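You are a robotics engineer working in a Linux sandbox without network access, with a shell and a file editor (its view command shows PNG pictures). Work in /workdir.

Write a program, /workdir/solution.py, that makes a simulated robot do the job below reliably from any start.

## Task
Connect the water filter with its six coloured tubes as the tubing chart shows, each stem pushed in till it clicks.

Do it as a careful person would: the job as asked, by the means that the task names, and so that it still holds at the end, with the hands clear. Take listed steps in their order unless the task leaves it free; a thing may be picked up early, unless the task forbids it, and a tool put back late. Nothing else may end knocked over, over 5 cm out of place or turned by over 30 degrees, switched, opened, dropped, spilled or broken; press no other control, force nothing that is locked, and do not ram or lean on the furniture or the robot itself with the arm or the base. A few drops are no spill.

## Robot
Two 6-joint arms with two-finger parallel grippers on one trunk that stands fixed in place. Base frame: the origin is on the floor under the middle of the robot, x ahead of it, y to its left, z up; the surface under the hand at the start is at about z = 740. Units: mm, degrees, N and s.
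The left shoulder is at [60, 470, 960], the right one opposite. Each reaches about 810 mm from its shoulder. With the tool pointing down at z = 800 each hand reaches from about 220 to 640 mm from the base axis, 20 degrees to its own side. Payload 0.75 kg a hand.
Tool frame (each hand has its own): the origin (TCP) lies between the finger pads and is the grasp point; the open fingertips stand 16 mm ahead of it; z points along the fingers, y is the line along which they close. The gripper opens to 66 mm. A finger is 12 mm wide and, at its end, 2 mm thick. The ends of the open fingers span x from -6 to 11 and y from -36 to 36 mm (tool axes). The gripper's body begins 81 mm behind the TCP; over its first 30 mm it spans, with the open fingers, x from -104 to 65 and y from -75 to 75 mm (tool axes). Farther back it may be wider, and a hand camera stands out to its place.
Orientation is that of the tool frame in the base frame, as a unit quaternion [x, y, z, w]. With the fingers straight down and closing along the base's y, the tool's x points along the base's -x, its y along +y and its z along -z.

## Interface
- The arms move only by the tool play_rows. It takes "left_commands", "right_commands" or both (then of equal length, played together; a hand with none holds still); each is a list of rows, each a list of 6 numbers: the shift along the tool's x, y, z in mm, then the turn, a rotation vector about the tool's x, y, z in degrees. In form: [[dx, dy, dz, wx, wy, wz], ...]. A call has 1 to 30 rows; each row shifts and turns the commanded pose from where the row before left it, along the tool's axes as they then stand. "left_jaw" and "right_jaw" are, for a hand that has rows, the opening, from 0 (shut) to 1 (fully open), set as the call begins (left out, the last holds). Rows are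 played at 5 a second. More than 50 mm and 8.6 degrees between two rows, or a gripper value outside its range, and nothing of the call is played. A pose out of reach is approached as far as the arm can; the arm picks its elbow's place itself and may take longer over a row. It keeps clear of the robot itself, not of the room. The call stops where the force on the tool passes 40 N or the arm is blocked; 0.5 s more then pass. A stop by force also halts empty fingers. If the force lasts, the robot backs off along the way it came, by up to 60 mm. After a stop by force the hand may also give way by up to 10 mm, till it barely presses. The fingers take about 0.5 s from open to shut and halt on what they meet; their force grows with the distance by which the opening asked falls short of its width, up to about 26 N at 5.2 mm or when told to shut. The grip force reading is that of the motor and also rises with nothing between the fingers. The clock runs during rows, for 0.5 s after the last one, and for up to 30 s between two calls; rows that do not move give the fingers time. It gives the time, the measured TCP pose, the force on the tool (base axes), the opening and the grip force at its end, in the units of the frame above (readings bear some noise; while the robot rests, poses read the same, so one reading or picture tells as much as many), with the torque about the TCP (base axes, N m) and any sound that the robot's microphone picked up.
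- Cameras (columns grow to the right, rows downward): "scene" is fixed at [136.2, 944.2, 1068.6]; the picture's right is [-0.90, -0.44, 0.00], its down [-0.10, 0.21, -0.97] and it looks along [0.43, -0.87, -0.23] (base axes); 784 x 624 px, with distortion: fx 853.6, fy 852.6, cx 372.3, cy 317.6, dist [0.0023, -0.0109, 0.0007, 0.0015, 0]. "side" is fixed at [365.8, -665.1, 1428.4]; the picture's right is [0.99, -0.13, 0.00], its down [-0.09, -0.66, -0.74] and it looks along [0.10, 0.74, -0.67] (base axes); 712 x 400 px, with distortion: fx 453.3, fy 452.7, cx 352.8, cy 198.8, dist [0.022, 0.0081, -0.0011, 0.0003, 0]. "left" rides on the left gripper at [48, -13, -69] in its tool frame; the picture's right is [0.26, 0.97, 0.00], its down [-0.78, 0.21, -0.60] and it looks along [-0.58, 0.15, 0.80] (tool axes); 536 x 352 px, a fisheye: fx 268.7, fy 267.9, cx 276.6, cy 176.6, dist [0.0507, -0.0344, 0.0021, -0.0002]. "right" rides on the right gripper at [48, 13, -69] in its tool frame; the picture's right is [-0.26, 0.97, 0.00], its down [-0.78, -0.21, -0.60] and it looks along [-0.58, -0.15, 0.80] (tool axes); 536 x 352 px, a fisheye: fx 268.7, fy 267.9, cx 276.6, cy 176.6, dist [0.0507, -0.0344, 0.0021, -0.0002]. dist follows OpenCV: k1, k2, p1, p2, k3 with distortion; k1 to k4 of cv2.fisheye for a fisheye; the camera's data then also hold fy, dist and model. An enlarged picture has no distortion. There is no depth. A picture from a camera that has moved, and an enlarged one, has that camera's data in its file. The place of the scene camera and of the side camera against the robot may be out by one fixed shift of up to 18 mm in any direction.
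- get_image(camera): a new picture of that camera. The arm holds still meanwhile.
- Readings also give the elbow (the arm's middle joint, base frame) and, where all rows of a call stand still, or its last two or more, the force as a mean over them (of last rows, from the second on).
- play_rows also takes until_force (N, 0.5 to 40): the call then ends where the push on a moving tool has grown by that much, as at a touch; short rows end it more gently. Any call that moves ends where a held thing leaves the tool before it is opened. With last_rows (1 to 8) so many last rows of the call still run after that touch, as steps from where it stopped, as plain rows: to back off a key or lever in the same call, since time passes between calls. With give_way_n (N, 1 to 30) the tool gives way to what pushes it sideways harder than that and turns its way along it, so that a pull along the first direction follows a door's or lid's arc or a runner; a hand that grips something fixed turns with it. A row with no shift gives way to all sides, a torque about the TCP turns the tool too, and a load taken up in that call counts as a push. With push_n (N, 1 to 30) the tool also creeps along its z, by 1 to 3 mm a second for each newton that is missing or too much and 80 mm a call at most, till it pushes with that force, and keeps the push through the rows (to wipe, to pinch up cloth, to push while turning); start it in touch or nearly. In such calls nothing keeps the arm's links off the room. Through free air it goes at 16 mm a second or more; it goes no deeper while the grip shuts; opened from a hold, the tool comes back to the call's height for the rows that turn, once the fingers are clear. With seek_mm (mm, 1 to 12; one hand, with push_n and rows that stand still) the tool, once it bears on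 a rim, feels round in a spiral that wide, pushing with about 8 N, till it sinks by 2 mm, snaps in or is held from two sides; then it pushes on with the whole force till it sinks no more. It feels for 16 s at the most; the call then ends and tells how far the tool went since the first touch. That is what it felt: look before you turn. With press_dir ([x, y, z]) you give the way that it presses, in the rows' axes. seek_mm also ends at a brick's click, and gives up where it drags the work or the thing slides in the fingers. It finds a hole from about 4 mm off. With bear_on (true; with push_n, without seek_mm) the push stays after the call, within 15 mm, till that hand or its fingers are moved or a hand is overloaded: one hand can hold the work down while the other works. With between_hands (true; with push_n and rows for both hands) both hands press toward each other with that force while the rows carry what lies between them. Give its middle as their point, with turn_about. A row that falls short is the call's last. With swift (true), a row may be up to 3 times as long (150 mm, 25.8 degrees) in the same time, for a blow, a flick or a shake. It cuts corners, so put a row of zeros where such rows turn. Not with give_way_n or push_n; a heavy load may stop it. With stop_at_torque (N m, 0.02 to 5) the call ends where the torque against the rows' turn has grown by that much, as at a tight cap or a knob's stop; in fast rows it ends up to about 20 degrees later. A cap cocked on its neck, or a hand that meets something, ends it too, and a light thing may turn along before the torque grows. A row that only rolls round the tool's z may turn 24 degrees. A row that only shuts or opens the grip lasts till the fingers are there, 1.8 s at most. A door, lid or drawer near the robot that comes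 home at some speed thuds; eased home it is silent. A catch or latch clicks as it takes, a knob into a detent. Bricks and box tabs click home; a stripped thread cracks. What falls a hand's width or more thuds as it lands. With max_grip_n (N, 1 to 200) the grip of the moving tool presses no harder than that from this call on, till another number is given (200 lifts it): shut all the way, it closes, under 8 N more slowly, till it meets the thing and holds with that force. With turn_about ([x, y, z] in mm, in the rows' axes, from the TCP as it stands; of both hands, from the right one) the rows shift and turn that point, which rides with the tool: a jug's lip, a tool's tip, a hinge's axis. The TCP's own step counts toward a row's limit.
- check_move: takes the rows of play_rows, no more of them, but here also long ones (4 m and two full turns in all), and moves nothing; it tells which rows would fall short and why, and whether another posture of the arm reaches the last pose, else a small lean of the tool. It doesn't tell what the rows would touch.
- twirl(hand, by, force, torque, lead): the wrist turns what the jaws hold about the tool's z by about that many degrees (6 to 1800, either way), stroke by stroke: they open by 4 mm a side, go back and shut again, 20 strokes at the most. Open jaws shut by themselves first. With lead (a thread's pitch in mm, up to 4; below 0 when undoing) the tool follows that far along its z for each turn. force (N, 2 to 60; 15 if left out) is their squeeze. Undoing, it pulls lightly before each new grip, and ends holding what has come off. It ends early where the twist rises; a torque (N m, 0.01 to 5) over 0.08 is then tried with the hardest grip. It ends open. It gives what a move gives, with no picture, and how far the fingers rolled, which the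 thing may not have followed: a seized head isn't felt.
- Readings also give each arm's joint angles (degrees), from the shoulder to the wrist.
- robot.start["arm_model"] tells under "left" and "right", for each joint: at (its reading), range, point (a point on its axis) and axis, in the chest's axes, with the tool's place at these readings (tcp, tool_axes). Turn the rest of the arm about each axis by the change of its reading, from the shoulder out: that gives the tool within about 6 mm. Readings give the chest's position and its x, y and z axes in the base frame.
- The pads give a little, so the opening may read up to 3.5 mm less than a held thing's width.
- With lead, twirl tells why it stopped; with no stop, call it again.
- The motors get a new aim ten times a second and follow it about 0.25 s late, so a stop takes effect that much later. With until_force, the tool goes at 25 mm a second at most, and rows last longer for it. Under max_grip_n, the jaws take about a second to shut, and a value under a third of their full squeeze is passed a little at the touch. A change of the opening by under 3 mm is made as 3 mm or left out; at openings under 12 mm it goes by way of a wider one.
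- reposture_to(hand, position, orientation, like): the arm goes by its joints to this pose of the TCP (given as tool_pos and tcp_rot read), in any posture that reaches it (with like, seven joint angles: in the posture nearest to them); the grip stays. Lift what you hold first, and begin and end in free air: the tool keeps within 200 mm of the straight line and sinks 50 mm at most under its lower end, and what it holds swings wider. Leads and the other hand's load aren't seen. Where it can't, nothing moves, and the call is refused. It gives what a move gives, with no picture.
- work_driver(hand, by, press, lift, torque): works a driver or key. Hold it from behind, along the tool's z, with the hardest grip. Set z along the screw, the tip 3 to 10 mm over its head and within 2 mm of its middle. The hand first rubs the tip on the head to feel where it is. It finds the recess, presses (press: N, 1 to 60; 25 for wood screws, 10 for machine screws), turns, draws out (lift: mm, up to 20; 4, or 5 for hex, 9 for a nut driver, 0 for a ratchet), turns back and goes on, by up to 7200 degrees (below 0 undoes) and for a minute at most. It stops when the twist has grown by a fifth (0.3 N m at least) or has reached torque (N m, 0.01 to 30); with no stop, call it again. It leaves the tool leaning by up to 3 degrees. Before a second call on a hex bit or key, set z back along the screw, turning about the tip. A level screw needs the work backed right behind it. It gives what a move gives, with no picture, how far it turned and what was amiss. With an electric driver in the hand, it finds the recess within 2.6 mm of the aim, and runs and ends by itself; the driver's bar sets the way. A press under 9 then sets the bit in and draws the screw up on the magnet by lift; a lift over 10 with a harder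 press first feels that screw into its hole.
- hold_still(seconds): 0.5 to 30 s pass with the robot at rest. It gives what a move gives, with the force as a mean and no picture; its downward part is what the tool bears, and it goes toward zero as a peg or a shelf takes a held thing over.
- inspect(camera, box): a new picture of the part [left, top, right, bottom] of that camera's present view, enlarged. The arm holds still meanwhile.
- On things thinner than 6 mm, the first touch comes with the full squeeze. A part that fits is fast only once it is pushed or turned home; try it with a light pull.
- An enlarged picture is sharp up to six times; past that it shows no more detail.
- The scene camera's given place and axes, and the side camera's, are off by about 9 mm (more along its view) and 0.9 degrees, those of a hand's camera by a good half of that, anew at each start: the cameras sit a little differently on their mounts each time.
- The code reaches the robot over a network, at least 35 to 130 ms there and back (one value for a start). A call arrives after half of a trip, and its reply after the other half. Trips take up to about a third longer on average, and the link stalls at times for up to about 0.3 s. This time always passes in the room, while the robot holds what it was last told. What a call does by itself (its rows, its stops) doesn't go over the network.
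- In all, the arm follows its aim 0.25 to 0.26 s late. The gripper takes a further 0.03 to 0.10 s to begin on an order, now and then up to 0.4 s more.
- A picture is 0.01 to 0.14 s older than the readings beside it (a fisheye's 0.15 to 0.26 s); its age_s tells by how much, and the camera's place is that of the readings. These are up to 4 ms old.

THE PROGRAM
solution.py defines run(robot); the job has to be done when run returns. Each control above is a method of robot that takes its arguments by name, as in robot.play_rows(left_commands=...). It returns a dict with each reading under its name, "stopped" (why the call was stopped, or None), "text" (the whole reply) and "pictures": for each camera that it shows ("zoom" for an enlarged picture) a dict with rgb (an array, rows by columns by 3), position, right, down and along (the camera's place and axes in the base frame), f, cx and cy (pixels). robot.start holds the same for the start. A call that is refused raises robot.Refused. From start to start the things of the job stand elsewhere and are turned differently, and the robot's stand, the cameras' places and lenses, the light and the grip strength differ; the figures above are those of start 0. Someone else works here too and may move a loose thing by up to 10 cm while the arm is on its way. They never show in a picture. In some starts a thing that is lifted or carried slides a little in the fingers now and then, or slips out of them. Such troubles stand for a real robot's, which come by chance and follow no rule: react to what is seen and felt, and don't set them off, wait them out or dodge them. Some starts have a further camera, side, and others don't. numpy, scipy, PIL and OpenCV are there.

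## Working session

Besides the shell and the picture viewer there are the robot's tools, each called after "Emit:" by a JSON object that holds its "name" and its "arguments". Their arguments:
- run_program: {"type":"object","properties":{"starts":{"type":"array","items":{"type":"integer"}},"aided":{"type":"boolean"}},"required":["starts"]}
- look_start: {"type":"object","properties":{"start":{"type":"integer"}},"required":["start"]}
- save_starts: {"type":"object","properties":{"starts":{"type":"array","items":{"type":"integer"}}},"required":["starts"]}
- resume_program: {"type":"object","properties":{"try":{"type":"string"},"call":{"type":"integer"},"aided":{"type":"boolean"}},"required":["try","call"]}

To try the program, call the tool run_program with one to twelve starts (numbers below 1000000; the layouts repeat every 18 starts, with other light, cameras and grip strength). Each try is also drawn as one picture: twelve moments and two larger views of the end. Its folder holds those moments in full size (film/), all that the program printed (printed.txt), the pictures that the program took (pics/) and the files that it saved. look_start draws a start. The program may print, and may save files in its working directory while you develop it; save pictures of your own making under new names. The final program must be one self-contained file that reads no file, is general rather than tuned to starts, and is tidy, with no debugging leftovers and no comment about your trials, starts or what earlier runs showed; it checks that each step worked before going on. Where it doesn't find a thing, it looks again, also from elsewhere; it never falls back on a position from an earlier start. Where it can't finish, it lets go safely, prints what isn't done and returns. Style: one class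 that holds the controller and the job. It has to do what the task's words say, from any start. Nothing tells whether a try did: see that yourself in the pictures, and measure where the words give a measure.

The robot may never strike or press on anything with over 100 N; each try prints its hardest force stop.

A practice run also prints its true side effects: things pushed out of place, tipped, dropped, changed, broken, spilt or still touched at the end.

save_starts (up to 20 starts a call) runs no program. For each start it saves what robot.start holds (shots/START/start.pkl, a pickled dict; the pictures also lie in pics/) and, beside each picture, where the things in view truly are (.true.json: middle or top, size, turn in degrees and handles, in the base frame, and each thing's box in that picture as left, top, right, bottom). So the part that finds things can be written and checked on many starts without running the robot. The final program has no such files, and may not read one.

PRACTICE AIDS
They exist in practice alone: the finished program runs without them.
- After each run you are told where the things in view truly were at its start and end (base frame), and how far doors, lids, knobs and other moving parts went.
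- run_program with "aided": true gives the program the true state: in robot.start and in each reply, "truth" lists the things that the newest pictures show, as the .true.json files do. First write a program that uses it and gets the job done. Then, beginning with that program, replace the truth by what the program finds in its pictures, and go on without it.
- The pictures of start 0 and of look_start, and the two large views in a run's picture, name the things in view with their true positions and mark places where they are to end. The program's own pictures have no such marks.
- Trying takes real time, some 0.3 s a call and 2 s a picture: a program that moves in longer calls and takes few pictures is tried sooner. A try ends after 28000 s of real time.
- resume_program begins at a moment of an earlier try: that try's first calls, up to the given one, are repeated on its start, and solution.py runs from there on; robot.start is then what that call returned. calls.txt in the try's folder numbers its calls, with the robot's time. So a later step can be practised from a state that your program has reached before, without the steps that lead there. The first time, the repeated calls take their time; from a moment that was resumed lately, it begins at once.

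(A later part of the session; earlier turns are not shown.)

```bash
cd /workdir; ls; wc -l src/*; cat src/1head.py src/2arm.py
```

```text
an1.py
an2.py
an3.py
an4.py
an5.py
an6.py
an7.py
brief.sh
cam.py
core.py
dev.py
e0.py
e1.py
e2.py
e3.py
e4.py
e5.py
e6.py
e7.py
e8.py
e9.py
ed.py
fm.sh
lib0.py
mk.sh
mont.py
off.py
pics
pv.py
runs
sfm.py
sfm2.py
shots
show.py
solution.py
src
src_ctx5
st.sh
start0
sum.py
t1.py
t10.py
t11.py
t12.py
t13.py
t14.py
t15.py
t16.py
t17.py
t18.py
t19.py
t2.py
t20.py
t21.py
t22.py
t23.py
t24.py
t25.py
t26.py
t27.py
t28.py
t29.py
t3.py
t4.py
t5.py
t6.py
t7.py
t8.py
t9.py
tv.py
v
  132 src/1head.py
  158 src/2arm.py
  175 src/3cam.py
  199 src/4plug.py
   71 src/5job.py
  179 src/6plan.py
   88 src/6sort.py
  217 src/7act.py
    3 src/9run.py
 1222 total
"""Connects the water filter's six tubes to their ports, guided by the two hand cameras."""
from collections import Counter, namedtuple
from itertools import product

import cv2
import numpy as np
from scipy.optimize import least_squares
from scipy.sparse.csgraph import connected_components
from scipy.spatial import cKDTree
from scipy.spatial.transform import Rotation

HANDS = ('left', 'right')
SIDE = {'left': 1, 'right': -1}
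JOINTS = [0, 1, 3, 4, 5, 6]
FULL_OPENING = 66.0
ARM_LENGTH = 606.0
CARRY_HEIGHT = 85.0
MOST_STEPS = 45

# Degrees by which a joint rests off its command after turning up or down, and their growth per mm of reach.
LAGS = np.array([[-0.17, -0.4, -0.05, -0.1, -0.1, -0.1], [0.17, 0.28, 0.68, 0.2, 0.15, 0.2]])
LAG_GROWTH = np.array([[0, 0.00135, 0, 0, 0, 0], [0, 0.0046, 0, 0, 0, 0]])
SAG = np.array([0, 0.0025, 0.0003, 0, 0, 0])  # degrees per mm of reach
STIFFNESS = np.array([2500, 2900, 3700, 1300, 2300, 300])  # N mm per degree

# The grip's axes are the tool's with x forward and z up toward the wrist.
FLIP = np.diag([-1.0, 1.0, -1.0, 1.0])

# The board frame: origin on the table under the supply port, x into the ports, y to the left, z up.
PORT_HEIGHT = 45.0
PORTS = np.array([[0.0, -along, PORT_HEIGHT] for along in (0, 85, 135, 205, 255, 325, 375, 425, 505, 590, 640)])
TANK = np.array([0.0, -745.0, PORT_HEIGHT])
TABLE = np.array([[-345.0, -850, 0], [-8, 232, 0]])  # the part in front of the board
RING_EDGES = ((8.5, 1.0), (5.5, -1.0), (4.0, 0.5))
CHART = {'yellow': (10,), 'blue': (6, 9), 'black': (7, 8), 'green': (4, 5), 'white': (2, 3), 'red': (0, 1)}
# Ports are served from right to left, but blue after black, as its loop hangs over the black tube's place.
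ORDER = (10, 8, 7, 9, 6, 5, 4, 3, 2, 1, 0)
# Loose tubes wait side by side in that order, so that none is dragged over another or ends up under a loop.
LANES = {'red': 155, 'white': 10, 'green': -150, 'blue': -305, 'black': -470}
WAITING_X = -80.0
# A survey takes a picture at each station of a row, given by the x it aims at and the hand's lean.
FRONT_ROW, BACK_ROW = (-105, 5), (-215, -12)
STATIONS = np.arange(150, -700, -140)
BOARD_GUESS = np.array([520.0, 370.0, 740.0])

# A plug is given by the middle of its body and its yaw and pitch; lengths run from there toward the stem's tip.
BODY_RADIUS, BODY_END, STEM_RADIUS, STEM_END = 7.5, 12.0, 3.12, 28.0
GRIP_POINT = np.array([0.0, 0.0, 11.0])
FINGER_ROOM = 34.5  # from the stem's tip back to the fingers' middle at the blocks' top, for the stem to go home

# Offsets of the aim, sideways and upward, for successive approaches to a port, and the forces that follow.
AIMS = ((0, 0.4), (0, 0.6), (0, 1.2), (0, -0.3), (0.8, 0.6), (-0.8, 0.6), (0, 2.0), (0, -1.1))
PUSHES = (1, 2, 3, 5, 7, 9, 12, 17, 22, 27, 32)

# How far each part of a hand's calibration may be out: board shift and turn, joints, tool shift and turn.
CALIBRATION_SPREAD = np.r_[150, 200, 5, np.radians([0.3, 0.3, 4]), np.radians([1, 1, 2, 2]),
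                           2, 2, 2, np.radians([0.8, 0.8, 4])]

# Lean and roll are the hand's angles about the thing held; shift is how far ahead of its middle it is gripped.
Grip = namedtuple('Grip', 'cost hand lean roll shift opening')


def turn(vector):
    return cv2.Rodrigues(np.asarray(vector, float))[0]


def turn_vector(matrix):
    return Rotation.from_matrix(matrix[:3, :3]).as_rotvec()


def frame(rotation=np.eye(3), position=(0, 0, 0)):
    pose = np.eye(4)
    pose[:3, :3], pose[:3, 3] = rotation, position
    return pose


def carry(pose, points):
    return np.asarray(points) @ pose[:3, :3].T + pose[:3, 3]


def unit(vectors):
    return vectors / np.maximum(np.linalg.norm(vectors, axis=-1, keepdims=True), 1e-9)


def attitude(yaw=0.0, lean=0.0, roll=0.0):
    """Fingers down, leant forward, rolled about the forward line, then turned about the vertical."""
    return Rotation.from_euler('ZXY', [yaw, roll, -lean], degrees=True).as_matrix() @ FLIP[:3, :3]


def ramp(values, low, high):
    return np.clip((values - low) / (high - low), 0, 1)


def heading(yaw, pitch):
    return np.stack([np.cos(yaw) * np.cos(pitch), np.sin(yaw) * np.cos(pitch), np.sin(pitch)], -1)


def project(view, points):
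    """Pixels of points given in the camera's axes."""
    return points[..., :2] / np.maximum(points[..., 2:], 1.0) * view['f'] + [view['cx'] - 0.5, view['cy'] - 0.5]


def sample(image, pixels, outside=0.0):
    flat = pixels.reshape(-1, pixels.shape[-2], 2).astype(np.float32)
    values = cv2.remap(image, flat, None, cv2.INTER_LINEAR, borderValue=(outside,) * 4)
    return values.reshape(pixels.shape[:-1] + image.shape[2:])


def blur(image, width):
    return cv2.GaussianBlur(image, (0, 0), width)


def yaw_of(vector):
    return np.arctan2(vector[1], vector[0])


def evolve(score, start, spread, scales, size=200, rounds=8):
    """The best parameters near start, by differential evolution on ever finer scales."""
    random = np.random.default_rng(0)
    flock = start + spread * random.normal(size=(5 * size, len(spread)))
    flock[0] = start
    for scale in scales:
        values = score(flock, scale)
        for _ in range(rounds):
            order = np.argsort(-values)[:size]
            flock, values = flock[order], values[order]
            leader, one, other = (flock[random.integers(n, size=size)] for n in (size // 5, size, size))
            trials = leader + random.uniform(0.2, 0.9, (size, 1)) * (one - other)
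            flock, values = np.vstack([flock, trials]), np.r_[values, score(trials, scale)]
    return flock[values.argmax()], values.max()


class FilterPlumber:
    def __init__(self, robot):
        self.robot = robot
        self.reading = robot.start
        self.arm = {hand: self.read_arm(hand) for hand in HANDS}
        self.aim = {hand: self.read_pose(hand) for hand in HANDS}
        self.lens = {hand: robot.start['pictures'][hand] for hand in HANDS}
        self.mount = {hand: self.read_mount(hand) for hand in HANDS}
        self.calibration = {hand: np.zeros(len(CALIBRATION_SPREAD)) for hand in HANDS}
        self.sightings = {hand: [] for hand in HANDS}
        self.rising = {hand: np.ones(6, bool) for hand in HANDS}
        self.extra_lag = {hand: np.zeros(6) for hand in HANDS}
        self.wood = {}
        self.active = None
        self.tubes = {}
        self.plugs = {}
        self.doubts = []
        self.seated = set()
        self.setbacks = Counter()
        self.clicked = False

    # ---------------------------------------------------------------- arm model

    def read_arm(self, hand):
        model = self.robot.start['arm_model'][hand]
        chest = frame(np.array(self.reading['chest axes']).T, self.reading['chest position'])
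        tool = frame(Rotation.from_matrix(np.array(model['tool_axes']).T).as_matrix(), model['tcp'])
        return dict(at=np.radians(model['at'])[JOINTS], range=np.radians(model['range'])[JOINTS],
                    point=carry(chest, model['point'])[JOINTS],
                    axis=unit(np.array(model['axis'])[JOINTS] @ chest[:3, :3].T), tool=chest @ tool)

    def read_pose(self, hand):
        return frame(Rotation.from_quat(self.reading[hand + '_tcp_rot']).as_matrix(), self.reading[hand + '_tool_pos'])

    def read_mount(self, hand):
        lens = self.lens[hand]
        axes = Rotation.from_matrix(np.array([lens['right'], lens['down'], lens['along']]).T).as_matrix()
        return np.linalg.inv(self.read_pose(hand)) @ frame(axes, lens['position'])

    def forward(self, hand, angles):
        """The tool's pose and Jacobian at these joint angles."""
        arm, pose, axes, points = self.arm[hand], np.eye(4), [], []
        for axis, point, change in zip(arm['axis'], arm['point'], angles - arm['at']):
            axes.append(pose[:3, :3] @ axis)
            points.append(carry(pose, point))
            rotation = turn(axis * change)
            pose = pose @ frame(rotation, point - rotation @ point)
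        pose = pose @ arm['tool']
        return pose, np.vstack([np.cross(axes, pose[:3, 3] - np.array(points)).T, np.array(axes).T])

    def inverse(self, hand, goal):
        """Joint angles for a pose, elbow up and wrist unflipped, or None where it is out of reach."""
        offset = goal[:3, 3] - 200 * goal[:3, 2] - self.arm[hand]['point'][0]
        bearing = np.arctan2(offset[1], offset[0])
        angles = np.array([bearing, 0.6, 1.3, 0.0, 1.0, bearing])
        for _ in range(40):
            pose, jacobian = self.forward(hand, angles)
            miss = np.r_[goal[:3, 3] - pose[:3, 3], turn_vector(goal[:3, :3] @ pose[:3, :3].T)]
            change = np.linalg.lstsq(jacobian, miss, rcond=None)[0]
            angles = angles + change * min(1.0, 0.4 / (abs(change).max() + 1e-12))
            angles[[2, 4]] = np.maximum(angles[[2, 4]], 0.05)
            if abs(change).max() < 1e-6:
                low, high = self.arm[hand]['range'].T
                return angles if ((angles > low) & (angles < high)).all() else None
        return None

    # ---------------------------------------------------------------- motion

    def play(self, hand, goal, opening=None, step=30.0, least=2, rest=1, **options):
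        """Moves the commanded pose straight to goal. False if the robot stopped on the way."""
        if opening is not None:
            options[hand + '_jaw'] = float(min(1.0, opening / FULL_OPENING))
        start = pose = self.aim[hand]
        shift, twist = goal[:3, 3] - start[:3, 3], turn_vector(start[:3, :3].T @ goal[:3, :3])
        count = int(np.ceil(max(least, np.linalg.norm(shift) / step, np.degrees(np.linalg.norm(twist)) / 6)))
        rows = []
        for part in np.arange(1, count + 1) / count:
            row = np.linalg.inv(pose) @ frame(start[:3, :3] @ turn(twist * part), start[:3, 3] + shift * part)
            rows.append([*row[:3, 3].round(1), *np.degrees(turn_vector(row)).round(2)])  # as finely as the robot takes them
            pose = pose @ frame(turn(np.radians(rows[-1][3:])), rows[-1][:3])
        rows += [[0.0] * 6] * rest
        for first in range(0, len(rows), 30):
            commands = {hand + '_commands': np.array(rows[first:first + 30]).tolist()}
            self.reading = self.robot.play_rows(**commands, **options)
            self.clicked |= any(word in self.reading['text'] for word in ('snap', 'click'))
            if self.reading['stopped']:
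                self.aim[hand] = self.holding_aim(hand)
                return False
        self.aim[hand] = pose
        return True

    def repose(self, hand, goal):
        """Goes to a pose by the joints, which also makes the commanded pose known again after a stop."""
        angles = self.inverse(hand, goal)
        options = {} if angles is None else {'like': np.insert(np.degrees(angles), 2, 0).tolist()}
        orientation = Rotation.from_matrix(goal[:3, :3]).as_quat().tolist()
        try:
            self.reading = self.robot.reposture_to(hand=hand, position=goal[:3, 3].tolist(), orientation=orientation, **options)
            self.aim[hand], self.extra_lag[hand] = goal, np.zeros(6)
        except self.robot.Refused:
            self.play(hand, goal)

    def where(self, hand):
        """The tool's pose in the board frame."""
        angles = np.radians(self.reading[hand + '_joint angles'])[JOINTS]
        return self.true_pose(hand, self.read_pose(hand), self.forward(hand, angles)[1])

    def angles_for(self, hand, goal):
        """The joint readings that put the tool at this pose in the board frame, or None."""
        read, jacobian = np.eye(4), np.zeros((6, 6))
        for _ in range(3):
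            read = read @ np.linalg.inv(self.true_pose(hand, read, jacobian)) @ goal
            read = read @ np.linalg.inv(self.true_pose(hand, read, jacobian)) @ goal
            angles = self.inverse(hand, read)
            if angles is None:
                return None
            jacobian = self.forward(hand, angles)[1]
        return angles

    def go(self, hand, goal, push=None, **options):
        """Moves the tool to a pose in the board frame, allowing for the joints' lag and for a push at the grip."""
        angles = self.angles_for(hand, goal)
        if angles is None:
            return False
        before = self.inverse(hand, self.read_pose(hand))
        if push is None and before is not None:
            self.rising[hand] = np.where(abs(angles - before) > np.radians(0.25), angles > before, self.rising[hand])
        pose, jacobian = self.forward(hand, angles)
        lag = np.where(self.rising[hand], *(LAGS + LAG_GROWTH * abs(jacobian[2, 1]))) + self.extra_lag[hand]
        if push is not None:
            lag -= np.r_[push, np.cross(pose[:3, :3] @ GRIP_POINT, push)] @ jacobian / STIFFNESS
        finished = self.play(hand, self.forward(hand, angles - np.radians(lag))[0], **options)
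        after = self.inverse(hand, self.read_pose(hand))
        if finished and push is None and after is not None:
            self.extra_lag[hand] = np.clip(self.extra_lag[hand] + 0.45 * np.degrees(after - angles), -1.5, 1.5)
        return finished

    def holding_aim(self, hand):
        """The command under which the hand stays where it is, neither pushing nor pulling."""
        angles = np.radians(self.reading[hand + '_joint angles'])[JOINTS]
        pose, jacobian = self.forward(hand, angles)
        lifted = self.forward(hand, angles - np.radians(SAG * abs(jacobian[2, 1])))[0]
        return self.read_pose(hand) @ np.linalg.inv(pose) @ lifted

    def grip(self, hand, force=200):
        """Shuts the fingers; gives the width of what they hold."""
        self.play(hand, self.aim[hand], 0, rest=5, max_grip_n=force)
        return self.reading[hand + '_gripper_width']

    def park(self, hand):
        self.repose(hand, frame(attitude(), (300, SIDE[hand] * 430, 1020)))

    def use(self, hand):
        """Gets the other hand out of the way."""
        if self.active not in (None, hand):
            self.park(self.active)
        self.active = hand
```

```bash
cd /workdir; cat src/6plan.py src/6sort.py src/9run.py
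```

```text
    # ---------------------------------------------------------------- planning

    def strain(self, hand, pose, longest=580):
        """What it costs the arm to take a pose: nothing unless it is nearly stretched or its wrist nearly straight."""
        wrist = pose[:3, 3] - 200 * pose[:3, 2] - self.base_origin(hand) - self.arm[hand]['point'][1]
        stretch = np.linalg.norm(wrist)
        if stretch > longest:
            return np.inf
        outward, bend = wrist / stretch, np.arccos(stretch / ARM_LENGTH)
        forearm = outward * np.cos(bend) - unit([0, 0, 1] - outward[2] * outward) * np.sin(bend)
        return 0.15 * max(0, stretch - longest + 45) + 0.06 * max(0, 30 - np.degrees(np.arccos(forearm @ pose[:3, 2]))) ** 2

    def reaches(self, hand, poses):
        return all(self.angles_for(hand, pose) is not None for pose in poses)

    def fixtures(self, y, with_board=True):
        """Points around y on the seated plugs, the front of the board and the edge of the robot's stand."""
        rims = np.array([(x, 8 * np.cos(a), 8 * np.sin(a)) for x in range(-26, 0, 5) for a in np.linspace(0, np.pi, 5)])
        points = [PORTS[port] + rims for port in self.seated if abs(PORTS[port, 1] - y) < 100]
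        if with_board:
            points += [[(x, y + aside, z) for aside in range(-120, 120, 4) if PORTS[-1, 1] - 160 < y + aside < 45
                        for x, z in ((-10, 4), (-2, 25), (-2, 50), (-2, 73), (15, 75), (40, 75), (70, 100))]]
            points += [[(self.base_origin('left')[0] + 145, y + aside, z) for aside in range(-150, 151, 15) for z in (100, 145)]]
        return np.vstack([np.zeros((0, 3))] + [np.reshape(part, (-1, 3)) for part in points])

    @staticmethod
    def crowding(pose, opening, tubes, fixtures):
        """What it costs to bring the fingers to a pose: for tubes caught or touched, and for fixtures touched."""
        x, y, z = carry(np.linalg.inv(pose), np.vstack([tubes, fixtures])).T
        length, aside = 20 - z, abs(y) - opening / 2
        flare = np.clip(length - 3, 0, 62)
        touched = (length > 0) & (x > -6 - 0.36 * flare) & (x < 6 + 0.3 * flare) & (aside < 2.5 + 0.33 * flare)
        touched |= (length > 95) & (abs(y) < 78) & (x > np.where(length > 105, -106, -30)) & (x < 66)
        loose = np.arange(len(x)) < len(tubes)
        caught, trodden, brushed = (min(1, (touched & loose & kind).sum() / 12) for kind in (aside < 1, length < 15, True))
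        return 40 * caught + 10 * trodden + 4 * brushed + 100 * (touched & ~loose).any()

    @staticmethod
    def grasp_pose(thing, grip, back=0.0):
        """The tool's pose round a plug or a piece of tube, no lower than the table allows, drawn back by some mm."""
        rotation = attitude(np.degrees(thing[3]), grip.lean + np.degrees(thing[4]), grip.roll)
        middle = thing[:3] + grip.shift * heading(*thing[3:])
        sunk = max(0, abs(rotation[2]) @ [5, grip.opening / 2 + 2, 5] - middle[2] - 0.5)
        return frame(rotation, middle - rotation @ (GRIP_POINT + [0, 0, back + sunk]))

    def clutter(self, colour, thing):
        """The points of all tubes around a plug or a piece of tube, without its own."""
        points = []
        for other, cloud in self.tubes.items():
            along, aside, above = ((cloud - thing[:3]) @ turn([0, 0, thing[3]])).T
            own = (other == colour) & (abs(along) < 45) & (abs(aside) < 12) & (abs(above) < 25)
            points.append(cloud[~own & (np.hypot(along, aside) < 90)])
        return np.vstack(points)

    def best_grip(self, hand, colour, thing, for_push):
        """The cheapest way for a hand to grasp a plug so that it can be pushed home, or else a piece of tube."""
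        tubes, fixtures, grips = self.clutter(colour, thing), self.fixtures(thing[1]), []
        shifts = (-5, -2.5, 0, 3) if for_push else (0,)
        for lean, roll, shift, opening in product((3, 8, 13, 18, 23), range(-40, 41, 10), shifts, (20, 26)):
            grip = Grip(0, hand, lean, roll, shift, opening)
            pose = self.grasp_pose(thing, grip)
            cost = self.strain(hand, pose)
            if cost < np.inf:
                shallow = (carry(np.linalg.inv(pose), thing[:3]) - GRIP_POINT)[2]
                cost += self.crowding(pose, opening, tubes, fixtures) + 0.1 * abs(roll) + (opening < 25)
                if for_push:
                    room = STEM_END - shift + 30 * np.tan(np.radians(lean)) - FINGER_ROOM
                    cost += 0.2 * abs(lean - 17) + 0.3 * abs(shift + 2.5) + 2 * max(0, 5 - room) + 1.2 * max(0, shallow) ** 2
                else:
                    cost += 0.2 * abs(lean - 8) + 3 * max(0, shallow - 2)
                grips.append(grip._replace(cost=cost))
        feasible = (grip for grip in sorted(grips)[:60]
                    if self.reaches(hand, (self.grasp_pose(thing, grip, back) for back in (0, 120))))
        return next(feasible, Grip(np.inf, hand, 0, 0, 0, 0))

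    def best_push(self, hand, colour, port, lean):
        """The cheapest roll with which a hand can push a plug into this port, as (cost, roll)."""
        plug, pushes = np.r_[PORTS[port] - [BODY_END + 2, 0, 0], 0, 0], []
        tubes = np.vstack([cloud for other, cloud in self.tubes.items() if other != colour])
        tubes = tubes[(abs(tubes - plug[:3]) < 80).all(1)]
        for roll in range(-45, 46, 5):
            poses = [self.grasp_pose(plug, Grip(0, hand, lean, roll, shift, 14)) for shift in (0, -20, -40)]
            crowding = max(self.crowding(pose, 18, tubes, self.fixtures(plug[1], False)) for pose in poses)
            pushes.append((self.strain(hand, poses[0], 568) + 0.5 * crowding + 0.15 * abs(roll), roll))
        return min(pushes)

    def best_place(self, colour, plug, port, grip, pose):
        """Where a hand that holds a tube at pose should lay its plug, as (cost, the hand's pose there)."""
        others = [cloud for other, cloud in self.tubes.items() if other != colour] + [self.fixtures(plug[1], False)]
        tree = cKDTree(np.vstack(others + [[[1e3, 0, 0]]])[:, :2])
        pushers = [hand for hand in HANDS if self.best_push(hand, colour, port, 17)[0] < np.inf]
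        anchors = [PORTS[other] for other in CHART[colour] if other in self.seated] + [TANK] * (colour == 'yellow')
        best = np.inf, None
        for x, y, twist in product(range(-230, -50, 15), plug[1] + np.arange(-330, 331, 15), {0, -np.clip(plug[3], -1.2, 1.2)}):
            place, yaw = np.array([x, y, BODY_RADIUS]), plug[3] + twist
            way = np.linalg.norm(place - plug[:3])
            cost = 0.02 * (way + abs(y - PORTS[port, 1])) + 20 * (way < 35) + 3 * abs(twist) + 15 * max(0, abs(yaw) - 0.9)
            if cost > best[0] or x < self.base_origin(grip.hand)[0] + 310 or any(np.linalg.norm(place - a) > 260 for a in anchors):
                continue
            free = tree.query(place[:2] + np.outer([-14, -4, 6, 22], heading(yaw, 0.0)[:2]))[0]
            cost += 0.5 * np.maximum(0, [20, 24, 22, 8] - free).sum()
            if cost > best[0]:
                continue
            goal = frame(position=place) @ frame(turn([0, 0, twist])) @ frame(position=-plug[:3]) @ pose
            cost += self.strain(grip.hand, goal) + min(
                (self.strain(hand, self.grasp_pose(np.r_[place, yaw, 0], Grip(0, hand, 15, roll, 0, 20)), 572)
                 for hand in pushers for roll in (-10, 0, 10)), default=np.inf)
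            if cost < best[0]:
                best = cost, goal
        return best

    def tube_behind(self, colour, plug):
        """Poses of short pieces of a tube, following it back from its plug."""
        cloud, place, ahead, pieces = self.tubes[colour], plug[:3] - 16 * heading(*plug[3:]), heading(plug[3], 0.0), []
        for _ in range(8):
            near = cloud[np.linalg.norm((cloud - place + 14 * ahead) * [1, 1, 0.4], axis=1) < 7]
            if len(near) > 5:
                ahead = unit(unit((place - near.mean(0)) * [1, 1, 0]) + 0.5 * ahead)
                place = near.mean(0)
                pieces.append(np.r_[place[:2], max(3, place[2] - 9), np.arctan2(ahead[1], ahead[0]), 0])
            else:
                place = place - 14 * ahead
        return pieces

    @staticmethod
    def port_of(colour, plug):
        """The port of its tube in which a plug sticks, or None."""
        tip = plug[:3] + STEM_END * heading(*plug[3:])
        return next((port for port in CHART[colour] if tip[0] > 2 and (abs(plug[:3] - PORTS[port])[1:] < [6, 10]).all()), None)

    def pair_up(self, colour):
        """Gives the plugs that aren't home their ports, as (plug, port); reopens a port whose plug has come out."""
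        stuck = {self.port_of(colour, plug): plug for _, plug in self.plugs[colour][::-1]}
        loose = [(belief, plug) for belief, plug in self.plugs[colour] if self.port_of(colour, plug) is None]
        for port in self.seated.intersection(CHART[colour]):
            spare = sum(belief > 0.5 for belief, _ in loose) > len(set(CHART[colour]) - self.seated - set(stuck))
            if spare and not self.leads_into(colour, port):
                self.seated.remove(port)
        pairs = [(stuck[port], port) for port in CHART[colour] if port in stuck and port not in self.seated]
        ports = [port for port in CHART[colour] if port not in stuck and port not in self.seated]

        def rightness(plug):
            """How far the rest of the tube lies to the left of a plug."""
            return (self.tubes[colour].mean(0) - plug[:3]) @ heading(plug[3] + np.pi / 2, 0.0)

        loose = sorted((plug for _, plug in loose[:len(ports)]), key=rightness)
        if len(loose) == 1 and rightness(loose[0]) > 0:
            ports.reverse()
        for plug, port in zip(loose, ports):
            # The yaw is counted so that turning it back to zero leaves no loop in the tube.
            middle = np.pi / 2 if port == CHART[colour][0] else -np.pi / 2
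            pairs.append((np.r_[plug[:3], (plug[3] - middle + np.pi) % (2 * np.pi) + middle - np.pi, plug[4]], port))
        return pairs

    def choose_plug(self):
        """The cheapest step toward connecting a plug, as (action, arguments), or None where none is found."""
        best = np.inf, None
        for colour in CHART:
            for plug, port in self.pair_up(colour):
                stuck = self.port_of(colour, plug) is not None
                base = 40 * ORDER.index(port) - 100 * stuck
                for hand in HANDS:
                    cost = base + 15 * self.setbacks['connect', port] + 150 * max(0, abs(plug[3]) - 2.1)
                    if cost < best[0]:
                        grip = self.best_grip(hand, colour, plug, True)
                        cost += grip.cost + self.best_push(hand, colour, port, grip.lean)[0]
                        if cost < best[0]:
                            best = cost, (self.connect, (colour, plug, port, grip))
                cost = base + 25 + 15 * self.setbacks['shift', port]
                if cost < best[0] and not stuck:
                    holds = [(self.best_grip(hand, colour, piece, False), k, piece)
                             for k, piece in enumerate(self.tube_behind(colour, plug)) for hand in HANDS]
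                    for grip, k, piece in sorted(holds, key=lambda hold: hold[0].cost + 1.5 * hold[1])[:3]:
                        if cost + grip.cost < best[0]:
                            price, goal = self.best_place(colour, plug, port, grip, self.grasp_pose(piece, grip))
                            if cost + grip.cost + 1.5 * k + price < best[0]:
                                best = cost + grip.cost + 1.5 * k + price, (self.shift, (colour, piece, port, grip, goal))
        return best[1]

    # ---------------------------------------------------------------- sorting the loose tubes

    def loose_tubes(self):
        """The tubes that are in no port and may still be moved as a whole, as {colour: poses of its plugs}."""
        plugs = {colour: np.array([plug for _, plug in self.plugs[colour][:2]]) for colour in LANES}
        return {colour: ends for colour, ends in plugs.items()
                if len(ends) and len(self.tubes[colour]) > 100 and self.setbacks['move', colour] < 5
                and self.seated.isdisjoint(CHART[colour]) and all(self.port_of(colour, plug) is None for plug in ends)}

    def untidy(self, views):
        """The loose tubes that are out of their lanes, twisted, hard to grasp or lying on another."""
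        tubes = {}
        for colour, ends in self.loose_tubes().items():
            low, high = np.percentile(self.tubes[colour][:, 1], [1, 99]) - LANES[colour]
            if (high > 90 or low < -90 and colour != 'black' or np.linalg.norm(ends[0, :2] - ends[-1, :2]) < 35
                    or sum(self.setbacks['connect', port] for port in CHART[colour]) > 1 or self.beneath(views, colour)):
                tubes[colour] = ends
        return tubes

    def beneath(self, views, colour):
        """The tubes that this one lies on."""
        return [other for other in CHART if other != colour and self.lies_across(views, colour, other) > 4]

    def in_lane(self, colour, y):
        """Whether this tube takes up room that another would need to lie straight at y."""
        along, aside, _ = (self.tubes[colour] - [WAITING_X, y, 0]).T
        return ((abs(aside) < 58) & (along < 35) & (along > -200)).sum() > 10

    def holds_near_bend(self, colour, ends):
        """Ways to pinch a loose tube at or near its bend, as (grip, piece), best first."""
        cloud, holds = self.tubes[colour], []
        distance = np.linalg.norm(cloud[:, None, :2] - ends[:, :2], axis=2).mean(1)
        short, taken = np.sort(distance)[-10] - 3 - distance, []
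        for index in np.argsort(abs(short))[:(abs(short) < 35).sum()]:
            near = cloud[np.linalg.norm(cloud[:, :2] - cloud[index, :2], axis=1) < 12]
            place = np.r_[near[:, :2].mean(0), max(3, np.median(near[:, 2]) - 5)]
            if any(np.linalg.norm(place - other) < 12 for other in taken) or place[0] < TABLE[0, 0] + 5:
                continue
            taken.append(place)
            tangent = np.linalg.eigh(np.cov(near[:, :2].T, bias=True))[1][:, 1]
            tubes, fixtures = self.clutter(colour, np.r_[place, yaw_of(tangent), 0]), self.fixtures(place[1])
            for side, lean, roll, hand in product((1, -1), (5, 18, 30), (-15, 0, 15), HANDS):
                piece, grip = np.r_[place, yaw_of(side * tangent), 0], Grip(0, hand, lean, roll, 0, 24)
                pose = self.grasp_pose(piece, grip)
                if self.strain(hand, pose) < np.inf and side * tangent @ [1, -SIDE[hand]] > 0:
                    cost = self.crowding(pose, grip.opening, tubes, fixtures) + 0.6 * abs(short[index])
                    holds.append((grip._replace(cost=cost + 0.1 * (lean + abs(roll))), piece))
        return sorted(holds, key=lambda hold: hold[0].cost)

    def carry_path(self, ends, piece, grip, y):
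        """The hand's poses that peel a tube off the table, let it hang, and lay it down with its plugs ahead at y."""
        middle = np.r_[ends[:, :2].mean(0), 0]
        length = np.linalg.norm(ends[:, :2] - piece[:2], axis=1).max()
        axis = unit(heading(ends[:, 3], 0 * ends[:, 3]).mean(0) + unit((middle - piece[:3]) * [1, 1, 0]))
        start = self.grasp_pose(piece, grip)
        end = frame(turn([0, 0, -yaw_of(axis)]), (WAITING_X, y, 5 - piece[2])) @ frame(position=-middle) @ start
        arc = [(0.7 * length * (1 - np.cos(a)), length * np.sin(a)) for a in np.radians([0, 15, 30, 50, 70])]
        arc.append((arc[-1][0], length + 85))
        return ([frame(position=ahead * axis + [0, 0, up]) @ start for ahead, up in arc[1:]]
                + [frame(position=(ahead, 0, up)) @ end for ahead, up in arc[::-1]])

    def choose_move(self, views):
        """The best move of an untidy tube toward its lane, topmost tubes first, as (action, arguments), or None."""
        untidy, best = self.untidy(views), (np.inf, None)
        beneath = {colour: self.beneath(views, colour) for colour in CHART}
        for colour, ends in untidy.items():
            if any(colour in beneath[other] and other not in beneath[colour] for other in CHART):
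                continue
            others = [other for other in untidy if other != colour]
            blocks = beneath[colour] or any(self.in_lane(colour, LANES[other]) for other in others)
            now, holds = abs(self.tubes[colour][:, 1].mean() - LANES[colour]), self.holds_near_bend(colour, ends)
            for y in sorted(range(-520, 176, 15), key=lambda y: abs(y - LANES[colour])):
                miss = abs(y - LANES[colour])
                base = 0.3 * miss + 15 * self.setbacks['move', colour]
                base += 30 * (miss > 45) * (1 + any(abs(y - LANES[other]) < 110 for other in others))
                if miss > max(45, now - 60) and not blocks or any(self.in_lane(other, y) for other in CHART if other != colour):
                    continue
                for grip, piece in holds:
                    if base + grip.cost > best[0] or grip.cost > 60:
                        break
                    path = self.carry_path(ends, piece, grip, y)
                    cost = base + grip.cost + max(self.strain(grip.hand, pose) for pose in path[::2] + path[5::5])
                    if cost < best[0]:
                        cost += self.crowding(path[-1], grip.opening, np.zeros((0, 3)), self.fixtures(y))
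                    if cost < best[0] and self.reaches(grip.hand, path + [self.grasp_pose(piece, grip, 120)]):
                        best = cost, (self.move, (colour, ends, piece, grip, y))
        return best[1]


def run(robot):
    FilterPlumber(robot).work()
```

```bash
cd /workdir; cat src/7act.py src/5job.py
```

```text
    # ---------------------------------------------------------------- taking and laying down

    def descend(self, thing, grip, backs):
        return all(self.go(grip.hand, self.grasp_pose(thing, grip, back), step=12, least=1) for back in backs)

    def take(self, colour, plug, grip):
        """Looks closely at a plug and grasps it; gives its pose in the grip, or None."""
        hand, views = grip.hand, []
        self.use(hand)
        if not self.go(hand, self.grasp_pose(plug, grip, 120), opening=grip.opening):
            return None
        for back, spread in ((70, [4, 4, 2, 0.12, 0.1]), (30, [2, 2, 1.5, 0.05, 0.07])):
            if not self.descend(plug, grip, [back]):
                return None
            views.append(self.look(hand, carry(np.linalg.inv(self.where(hand)), plug[:3]), 170))
            plug, fit = self.fit_plug(views, [self.camera(view) for view in views], colour, plug, np.array(spread))
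            plug[2] = max(plug[2], BODY_RADIUS)
            if fit < 0.28:
                self.doubts.append((colour, plug[:3]))
                return None
        if not self.descend(plug, grip, (18, 12, 6, 0)) or not 11 < self.grip(hand) < 23:
            return None
        grasp = np.linalg.inv(self.where(hand) @ FLIP)
        return np.r_[carry(grasp, plug[:3]) * [1, 0, 1], 0, np.arcsin((grasp[:3, :3] @ heading(*plug[3:]))[2])]

    def lift(self, hand):
        """Draws what is held back from under anything over its front, and raises it above the other tubes."""
        pose = frame(position=[0, 0, 8] + 18 * unit(self.where(hand)[:3, 0] * [1, 1, 0])) @ self.where(hand)
        grip = carry(pose, GRIP_POINT)
        return (self.go(hand, pose, step=10) and
                self.go(hand, frame(position=(min(0, -60 - grip[0]), 0, max(0, CARRY_HEIGHT - grip[2]))) @ pose, step=15))

    def lay_down(self, hand, goal):
        return self.go(hand, frame(position=(0, 0, 70)) @ goal, step=15) and self.go(hand, frame(position=(0, 0, 2)) @ goal, step=12)

    def let_go(self, hand):
        """Opens the fingers without pulling, and draws the hand back and up."""
        self.play(hand, self.holding_aim(hand))
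        self.play(hand, self.aim[hand], max(24, self.reading[hand + '_gripper_width'] + 6), rest=3, max_grip_n=200)
        self.go(hand, self.where(hand) @ frame(position=(0, 0, -45)), step=10)
        self.play(hand, frame(position=(-20, 0, max(10, 170 - self.where(hand)[2, 3]))) @ self.aim[hand])
        self.repose(hand, self.aim[hand])

    def pinch(self, colour, piece, grip):
        """Centres the fingers on a piece of tube by a close look and pinches it; gives the piece's pose, or None."""
        hand, asides = grip.hand, np.arange(-25, 25.1, 0.5)
        self.use(hand)
        if not (self.go(hand, self.grasp_pose(piece, grip, 120), opening=grip.opening) and self.descend(piece, grip, [45])):
            return None
        view = self.look(hand, carry(np.linalg.inv(self.where(hand)), piece[:3]), 170)
        across = np.outer(asides, heading(piece[3] + np.pi / 2, 0.0))
        grid = piece[:3] + across[:, None] + np.outer(range(-6, 7, 2), heading(piece[3], 0.0))
        profile = sample(self.colours(view)[colour] * view['open'], self.pixels(view, grid)).mean(1)
        profile = np.convolve(profile, np.ones(13) / 13, 'same') - 0.01 * abs(asides)
        piece = piece + np.r_[across[profile.argmax()], 0, 0]
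        if profile.max() > 0.2:
            for deeper in (1, 4):
                self.play(hand, self.aim[hand], grip.opening)
                if not (self.descend(piece, grip, (20, 10, 3))
                        and self.go(hand, self.grasp_pose(piece, grip._replace(opening=12), -deeper), opening=12)):
                    return None
                if self.grip(hand, 14) > 3:
                    return piece
        return None

    def shift(self, colour, piece, port, grip, goal):
        """Takes a tube behind its plug and moves it to where the plug can be grasped."""
        hand = grip.hand
        self.setbacks['shift', port] += 1
        self.setbacks['connect', port] //= 2
        if self.pinch(colour, piece, grip) is not None:
            if np.linalg.norm(goal[:3, 3] - self.where(hand)[:3, 3]) < 100:
                self.go(hand, frame(position=(0, 0, 6)) @ goal, step=10)
            elif self.lift(hand):
                self.lay_down(hand, goal)
        self.let_go(hand)

    def move(self, colour, ends, piece, grip, y):
        """Lifts a loose tube by its bend and lays it down straight at y."""
        self.setbacks['move', colour] += 1
        piece = self.pinch(colour, piece, grip)
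        if piece is not None and all(self.go(grip.hand, pose, step=20) for pose in self.carry_path(ends, piece, grip, y)):
            for port in CHART[colour]:
                self.setbacks['connect', port] = 0
        self.let_go(grip.hand)

    # ---------------------------------------------------------------- plugging in

    def see_held(self, hand, colour, held, spread):
        """The held plug's pose in the grip, how well that fits, and the picture that shows it."""
        view = self.look(hand, carry(FLIP, held[:3] + 10 * heading(*held[3:])), 130, 1.4 if colour == 'white' else 0.45)
        held, fit = self.fit_plug([view], [FLIP @ self.mount[hand]], colour, held, np.array(spread), held=True)
        return held, fit * (11 < self.reading[hand + '_gripper_width'] < 16.5), view

    @staticmethod
    def tip(held):
        """The held stem's tip in the tool's axes."""
        return carry(FLIP, held[:3] + STEM_END * heading(*held[3:]))

    def depth(self, hand, held):
        """How far the held stem's tip is beyond the face of the ports."""
        return carry(self.where(hand), self.tip(held))[0]

    def see_hole(self, view, port):
        rings = self.find_rings(view, PORTS[port], (4, 4), 0.2)
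        return rings[0][1] if rings and rings[0][0] > 0.3 else None

    def bring(self, hand, held, roll, place, **options):
        """Moves the held stem's tip to a place, with the stem parallel to the ports."""
        rotation = attitude(0, -np.degrees(held[4]), roll)
        return self.go(hand, frame(rotation, place - rotation @ self.tip(held)), **options)

    def line_up(self, hand, colour, held, roll, port):
        """Holds the stem before the port till two looks agree on its pose; gives that pose and the hole, or None."""
        for look in range(3):
            if not (self.bring(hand, held, roll, PORTS[port] + [-38, 0, 3], step=10)
                    and self.bring(hand, held, roll, PORTS[port] + [-30, 0, 0], least=1)):
                return None
            before = self.tip(held)
            held, fit, view = self.see_held(hand, colour, held, [1 + look / 2, 0.3, 1 + look / 2, 0.02, 0.06])
            if fit == 0 or not -3 < -np.degrees(held[4]) < 35:
                return None
            hole = self.see_hole(view, port)
            if hole is None:
                self.sight_ports(self.look(hand, carry(np.linalg.inv(self.where(hand)), PORTS[port]), 130), 10, [port])
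            elif fit > 0.2 and np.linalg.norm(self.tip(held) - before) < 2.5:
                return held, hole
        return None

    def enter(self, hand, colour, held, port):
        """Brings the held stem into the port's mouth, aiming anew after each miss; gives its pose in the grip, or None."""
        seen, fit, _ = self.see_held(hand, colour, held, [2, 0.4, 1.5, 0.02, 0.1])
        held = seen if fit > 0.33 else held
        roll, early = self.best_push(hand, colour, port, -np.degrees(held[4]))[1], 0.0
        if fit == 0 or not self.bring(hand, held, roll, PORTS[port] + [-50, 0, CARRY_HEIGHT - PORT_HEIGHT], step=15):
            return None
        for attempt, (aside, above) in enumerate(AIMS):
            lined_up = self.line_up(hand, colour, held, roll, port)
            if lined_up is None:
                return None
            held, hole = lined_up
            for gap in (23, 16, 10, 4, -1, -5, -8):
                if gap == -8 and self.depth(hand, held) < 2.2 - early:
                    break
                place = hole + [-gap, aside, above + 0.6 * early]
                if not self.bring(hand, held, roll, place, least=1, push=np.zeros(3) if gap < 0 else None):
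                    return None
                self.trace(hand, held, hole, gap)
                if gap == 16 and attempt == 0:
                    nearer = self.see_hole(self.look(hand, self.tip(held), 130), port)
                    hole = hole if nearer is None else nearer
            depth = self.depth(hand, held)
            if depth > 5 - early:
                return held
            # A stem that meets the face early is farther from the camera, and so lower, than it looked.
            early = np.clip(0.6 - depth, 0, 1.5)
            if not self.go(hand, frame(position=(-14, 0, 0)) @ self.where(hand)) or depth < -4 and attempt:
                return None
        return None

    def push_home(self, hand, held):
        """Pushes along the port's axis, ever more firmly, till the stem clicks or turns out to be hindered."""
        start, trim, self.clicked = self.where(hand), np.zeros(3), False
        line = place = carry(start, GRIP_POINT)
        for force in PUSHES:
            self.go(hand, frame(position=[place[0] - line[0] + 2, 0, 0] + trim) @ start,
                    push=np.array([force, 0, 0]), step=50, least=1, rest=2)
            place = carry(self.where(hand), GRIP_POINT)
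            self.trace(hand, held, None, force, place - line)
            if self.clicked or force >= 12 and not 8.5 < self.depth(hand, held) < 20:
                return self.clicked
            trim = np.clip(trim + 0.5 * (line - place) * [0, 1, 1], -3, 3)
        return False

    def connect(self, colour, plug, port, grip):
        """Takes a plug to its port and pushes it home; lays it down again where it can't be got in."""
        hand = grip.hand
        held = gripped = self.take(colour, plug, grip)
        if held is not None and self.port_of(colour, plug) is None:
            held = self.enter(hand, colour, held, port) if self.lift(hand) else None
        if held is not None and self.push_home(hand, held):
            self.seated.add(port)
        else:
            self.setbacks['connect', port] += 1
        if held is None and gripped is not None and self.reading[hand + '_gripper_width'] > 5 and self.lift(hand):
            place = carry(self.where(hand), GRIP_POINT)
            yaw = np.arctan2(*-self.where(hand)[1::-1, 0])
            plug = np.r_[place, yaw, 0]
            goal = self.best_place(colour, plug, port, grip, self.grasp_pose(plug, grip._replace(roll=np.clip(grip.roll, -10, 10))))[1]
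            if goal is not None:
                self.lay_down(hand, goal)
        self.let_go(hand)

    # ---------------------------------------------------------------- the job

    def next_step(self):
        views = self.survey(*FRONT_ROW)
        step = self.choose_plug()
        if len(self.seated) < len(PORTS) and (step is None or self.untidy(views)):
            step = self.choose_move(self.survey(*BACK_ROW)) or step or self.choose_plug()
        return step

    def work(self):
        for hand in HANDS:
            self.park(hand)
        if all(self.get_bearings(hand) for hand in HANDS):
            for _ in range(MOST_STEPS):
                step = self.next_step()
                if step is None:
                    break
                action, arguments = step
                action(*arguments)
        self.park(self.active)
        for colour, ports in CHART.items():
            for port in set(ports) - self.seated:
                print(f'Not done: the {colour} tube is not home in port {port}.')

    # ---------------------------------------------------------------- getting to know the scene

    def easy_pose(self, hand, point, ahead, yaw, lean, rolls=range(0, 50, 5), elbow=55):
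        """The pose with point this far ahead of the tool, rolled no more than it takes to keep the elbow bent."""
        for roll in rolls:
            rotation = attitude(yaw, lean, -SIDE[hand] * roll)
            pose = frame(rotation, point - rotation @ ahead)
            angles = self.angles_for(hand, pose)
            if angles is not None and np.degrees(angles[2]) >= elbow:
                return pose
        return None

    def get_bearings(self, hand):
        """Calibrates a hand's camera against its fingers and against the row of ports."""
        side = SIDE[hand]
        self.use(hand)
        for x, y in ((300, 330), (280, 200), (330, 450)):
            views = []
            for opening in (30, FULL_OPENING):
                self.play(hand, frame(attitude(), (x - opening, side * y, 940)), opening, least=4)
                views.append(self.look(hand, (0, 0, 12), 160 + 2 * opening))
            if self.find_fingers(hand, views) > 0.3:
                break
        else:
            return False
        for x, y, z in ((330, 100, 920), (360, 180, 900), (300, 30, 950), (330, 260, 920)):
            self.play(hand, frame(attitude(0, 42), (x, side * y, z)))
            if self.find_board([self.look(hand, (-20, aside, 200), 230) for aside in (-190, 0, 190)]):
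                break
        else:
            return False
        own = [port for port in range(len(PORTS)) if side * (PORTS[port, 1] + BOARD_GUESS[1] + self.calibration[hand][1]) > -60]
        near, far = own[::side][0], own[::side][-1]
        for port, ahead, yaw, lean in ((far, 150, 20, 30), (far, 80, 0, 20), (own[len(own) // 2], 110, -25, 10),
                                       (own[len(own) // 2], 160, 15, 40), (near, 150, -30, 20), (near, 80, 0, 15)):
            point = np.array([-0.45 * ahead, 0, ahead])
            pose = self.easy_pose(hand, PORTS[port], point, -side * yaw, lean)
            if pose is not None and self.go(hand, pose):
                self.sight_ports(self.look(hand, point, 260), 14)
        return True

    def base_origin(self, hand):
        """Where the origin of the base frame lies in the board frame."""
        return -(BOARD_GUESS + self.calibration[hand][:3]) @ turn(self.calibration[hand][3:6]).T

    def survey(self, x, lean):
        """Pictures the table from above, and finds the tubes and their plugs in the pictures."""
        views, ahead = [], np.array([-68, 0, 366])
        for hand in HANDS[::-1] if self.active == 'right' else HANDS:
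            for y in STATIONS[::-SIDE[hand]]:
                if (y > self.base_origin('left')[1]) == (hand == 'left'):
                    pose = self.easy_pose(hand, np.array([x, y, 0]), ahead, 0, lean, elbow=45)
                    self.use(hand)
                    if pose is not None and self.go(hand, pose, opening=FULL_OPENING):
                        views.append(self.look(hand, ahead, 265, shade=0.0))
            own = [view for view in views if view['hand'] == hand]
            if own and hand not in self.wood:
                self.learn_wood(own)
        self.find_tubes(views)
        return views

    def find_tubes(self, views):
        """Traces each tube, finds its plugs, and drops what doesn't hang together with them."""
        for colour, ports in CHART.items():
            self.tubes[colour] = self.trace_tube(views, colour)
            self.plugs[colour] = self.find_plugs(views, colour)
            anchors = [plug[:3] for _, plug in self.plugs[colour][:len(ports)]]
            anchors += [PORTS[port] - [35, 0, 0] for port in self.seated.intersection(ports)]
            if anchors:
                self.tubes[colour] = self.attached(self.tubes[colour], anchors)
```

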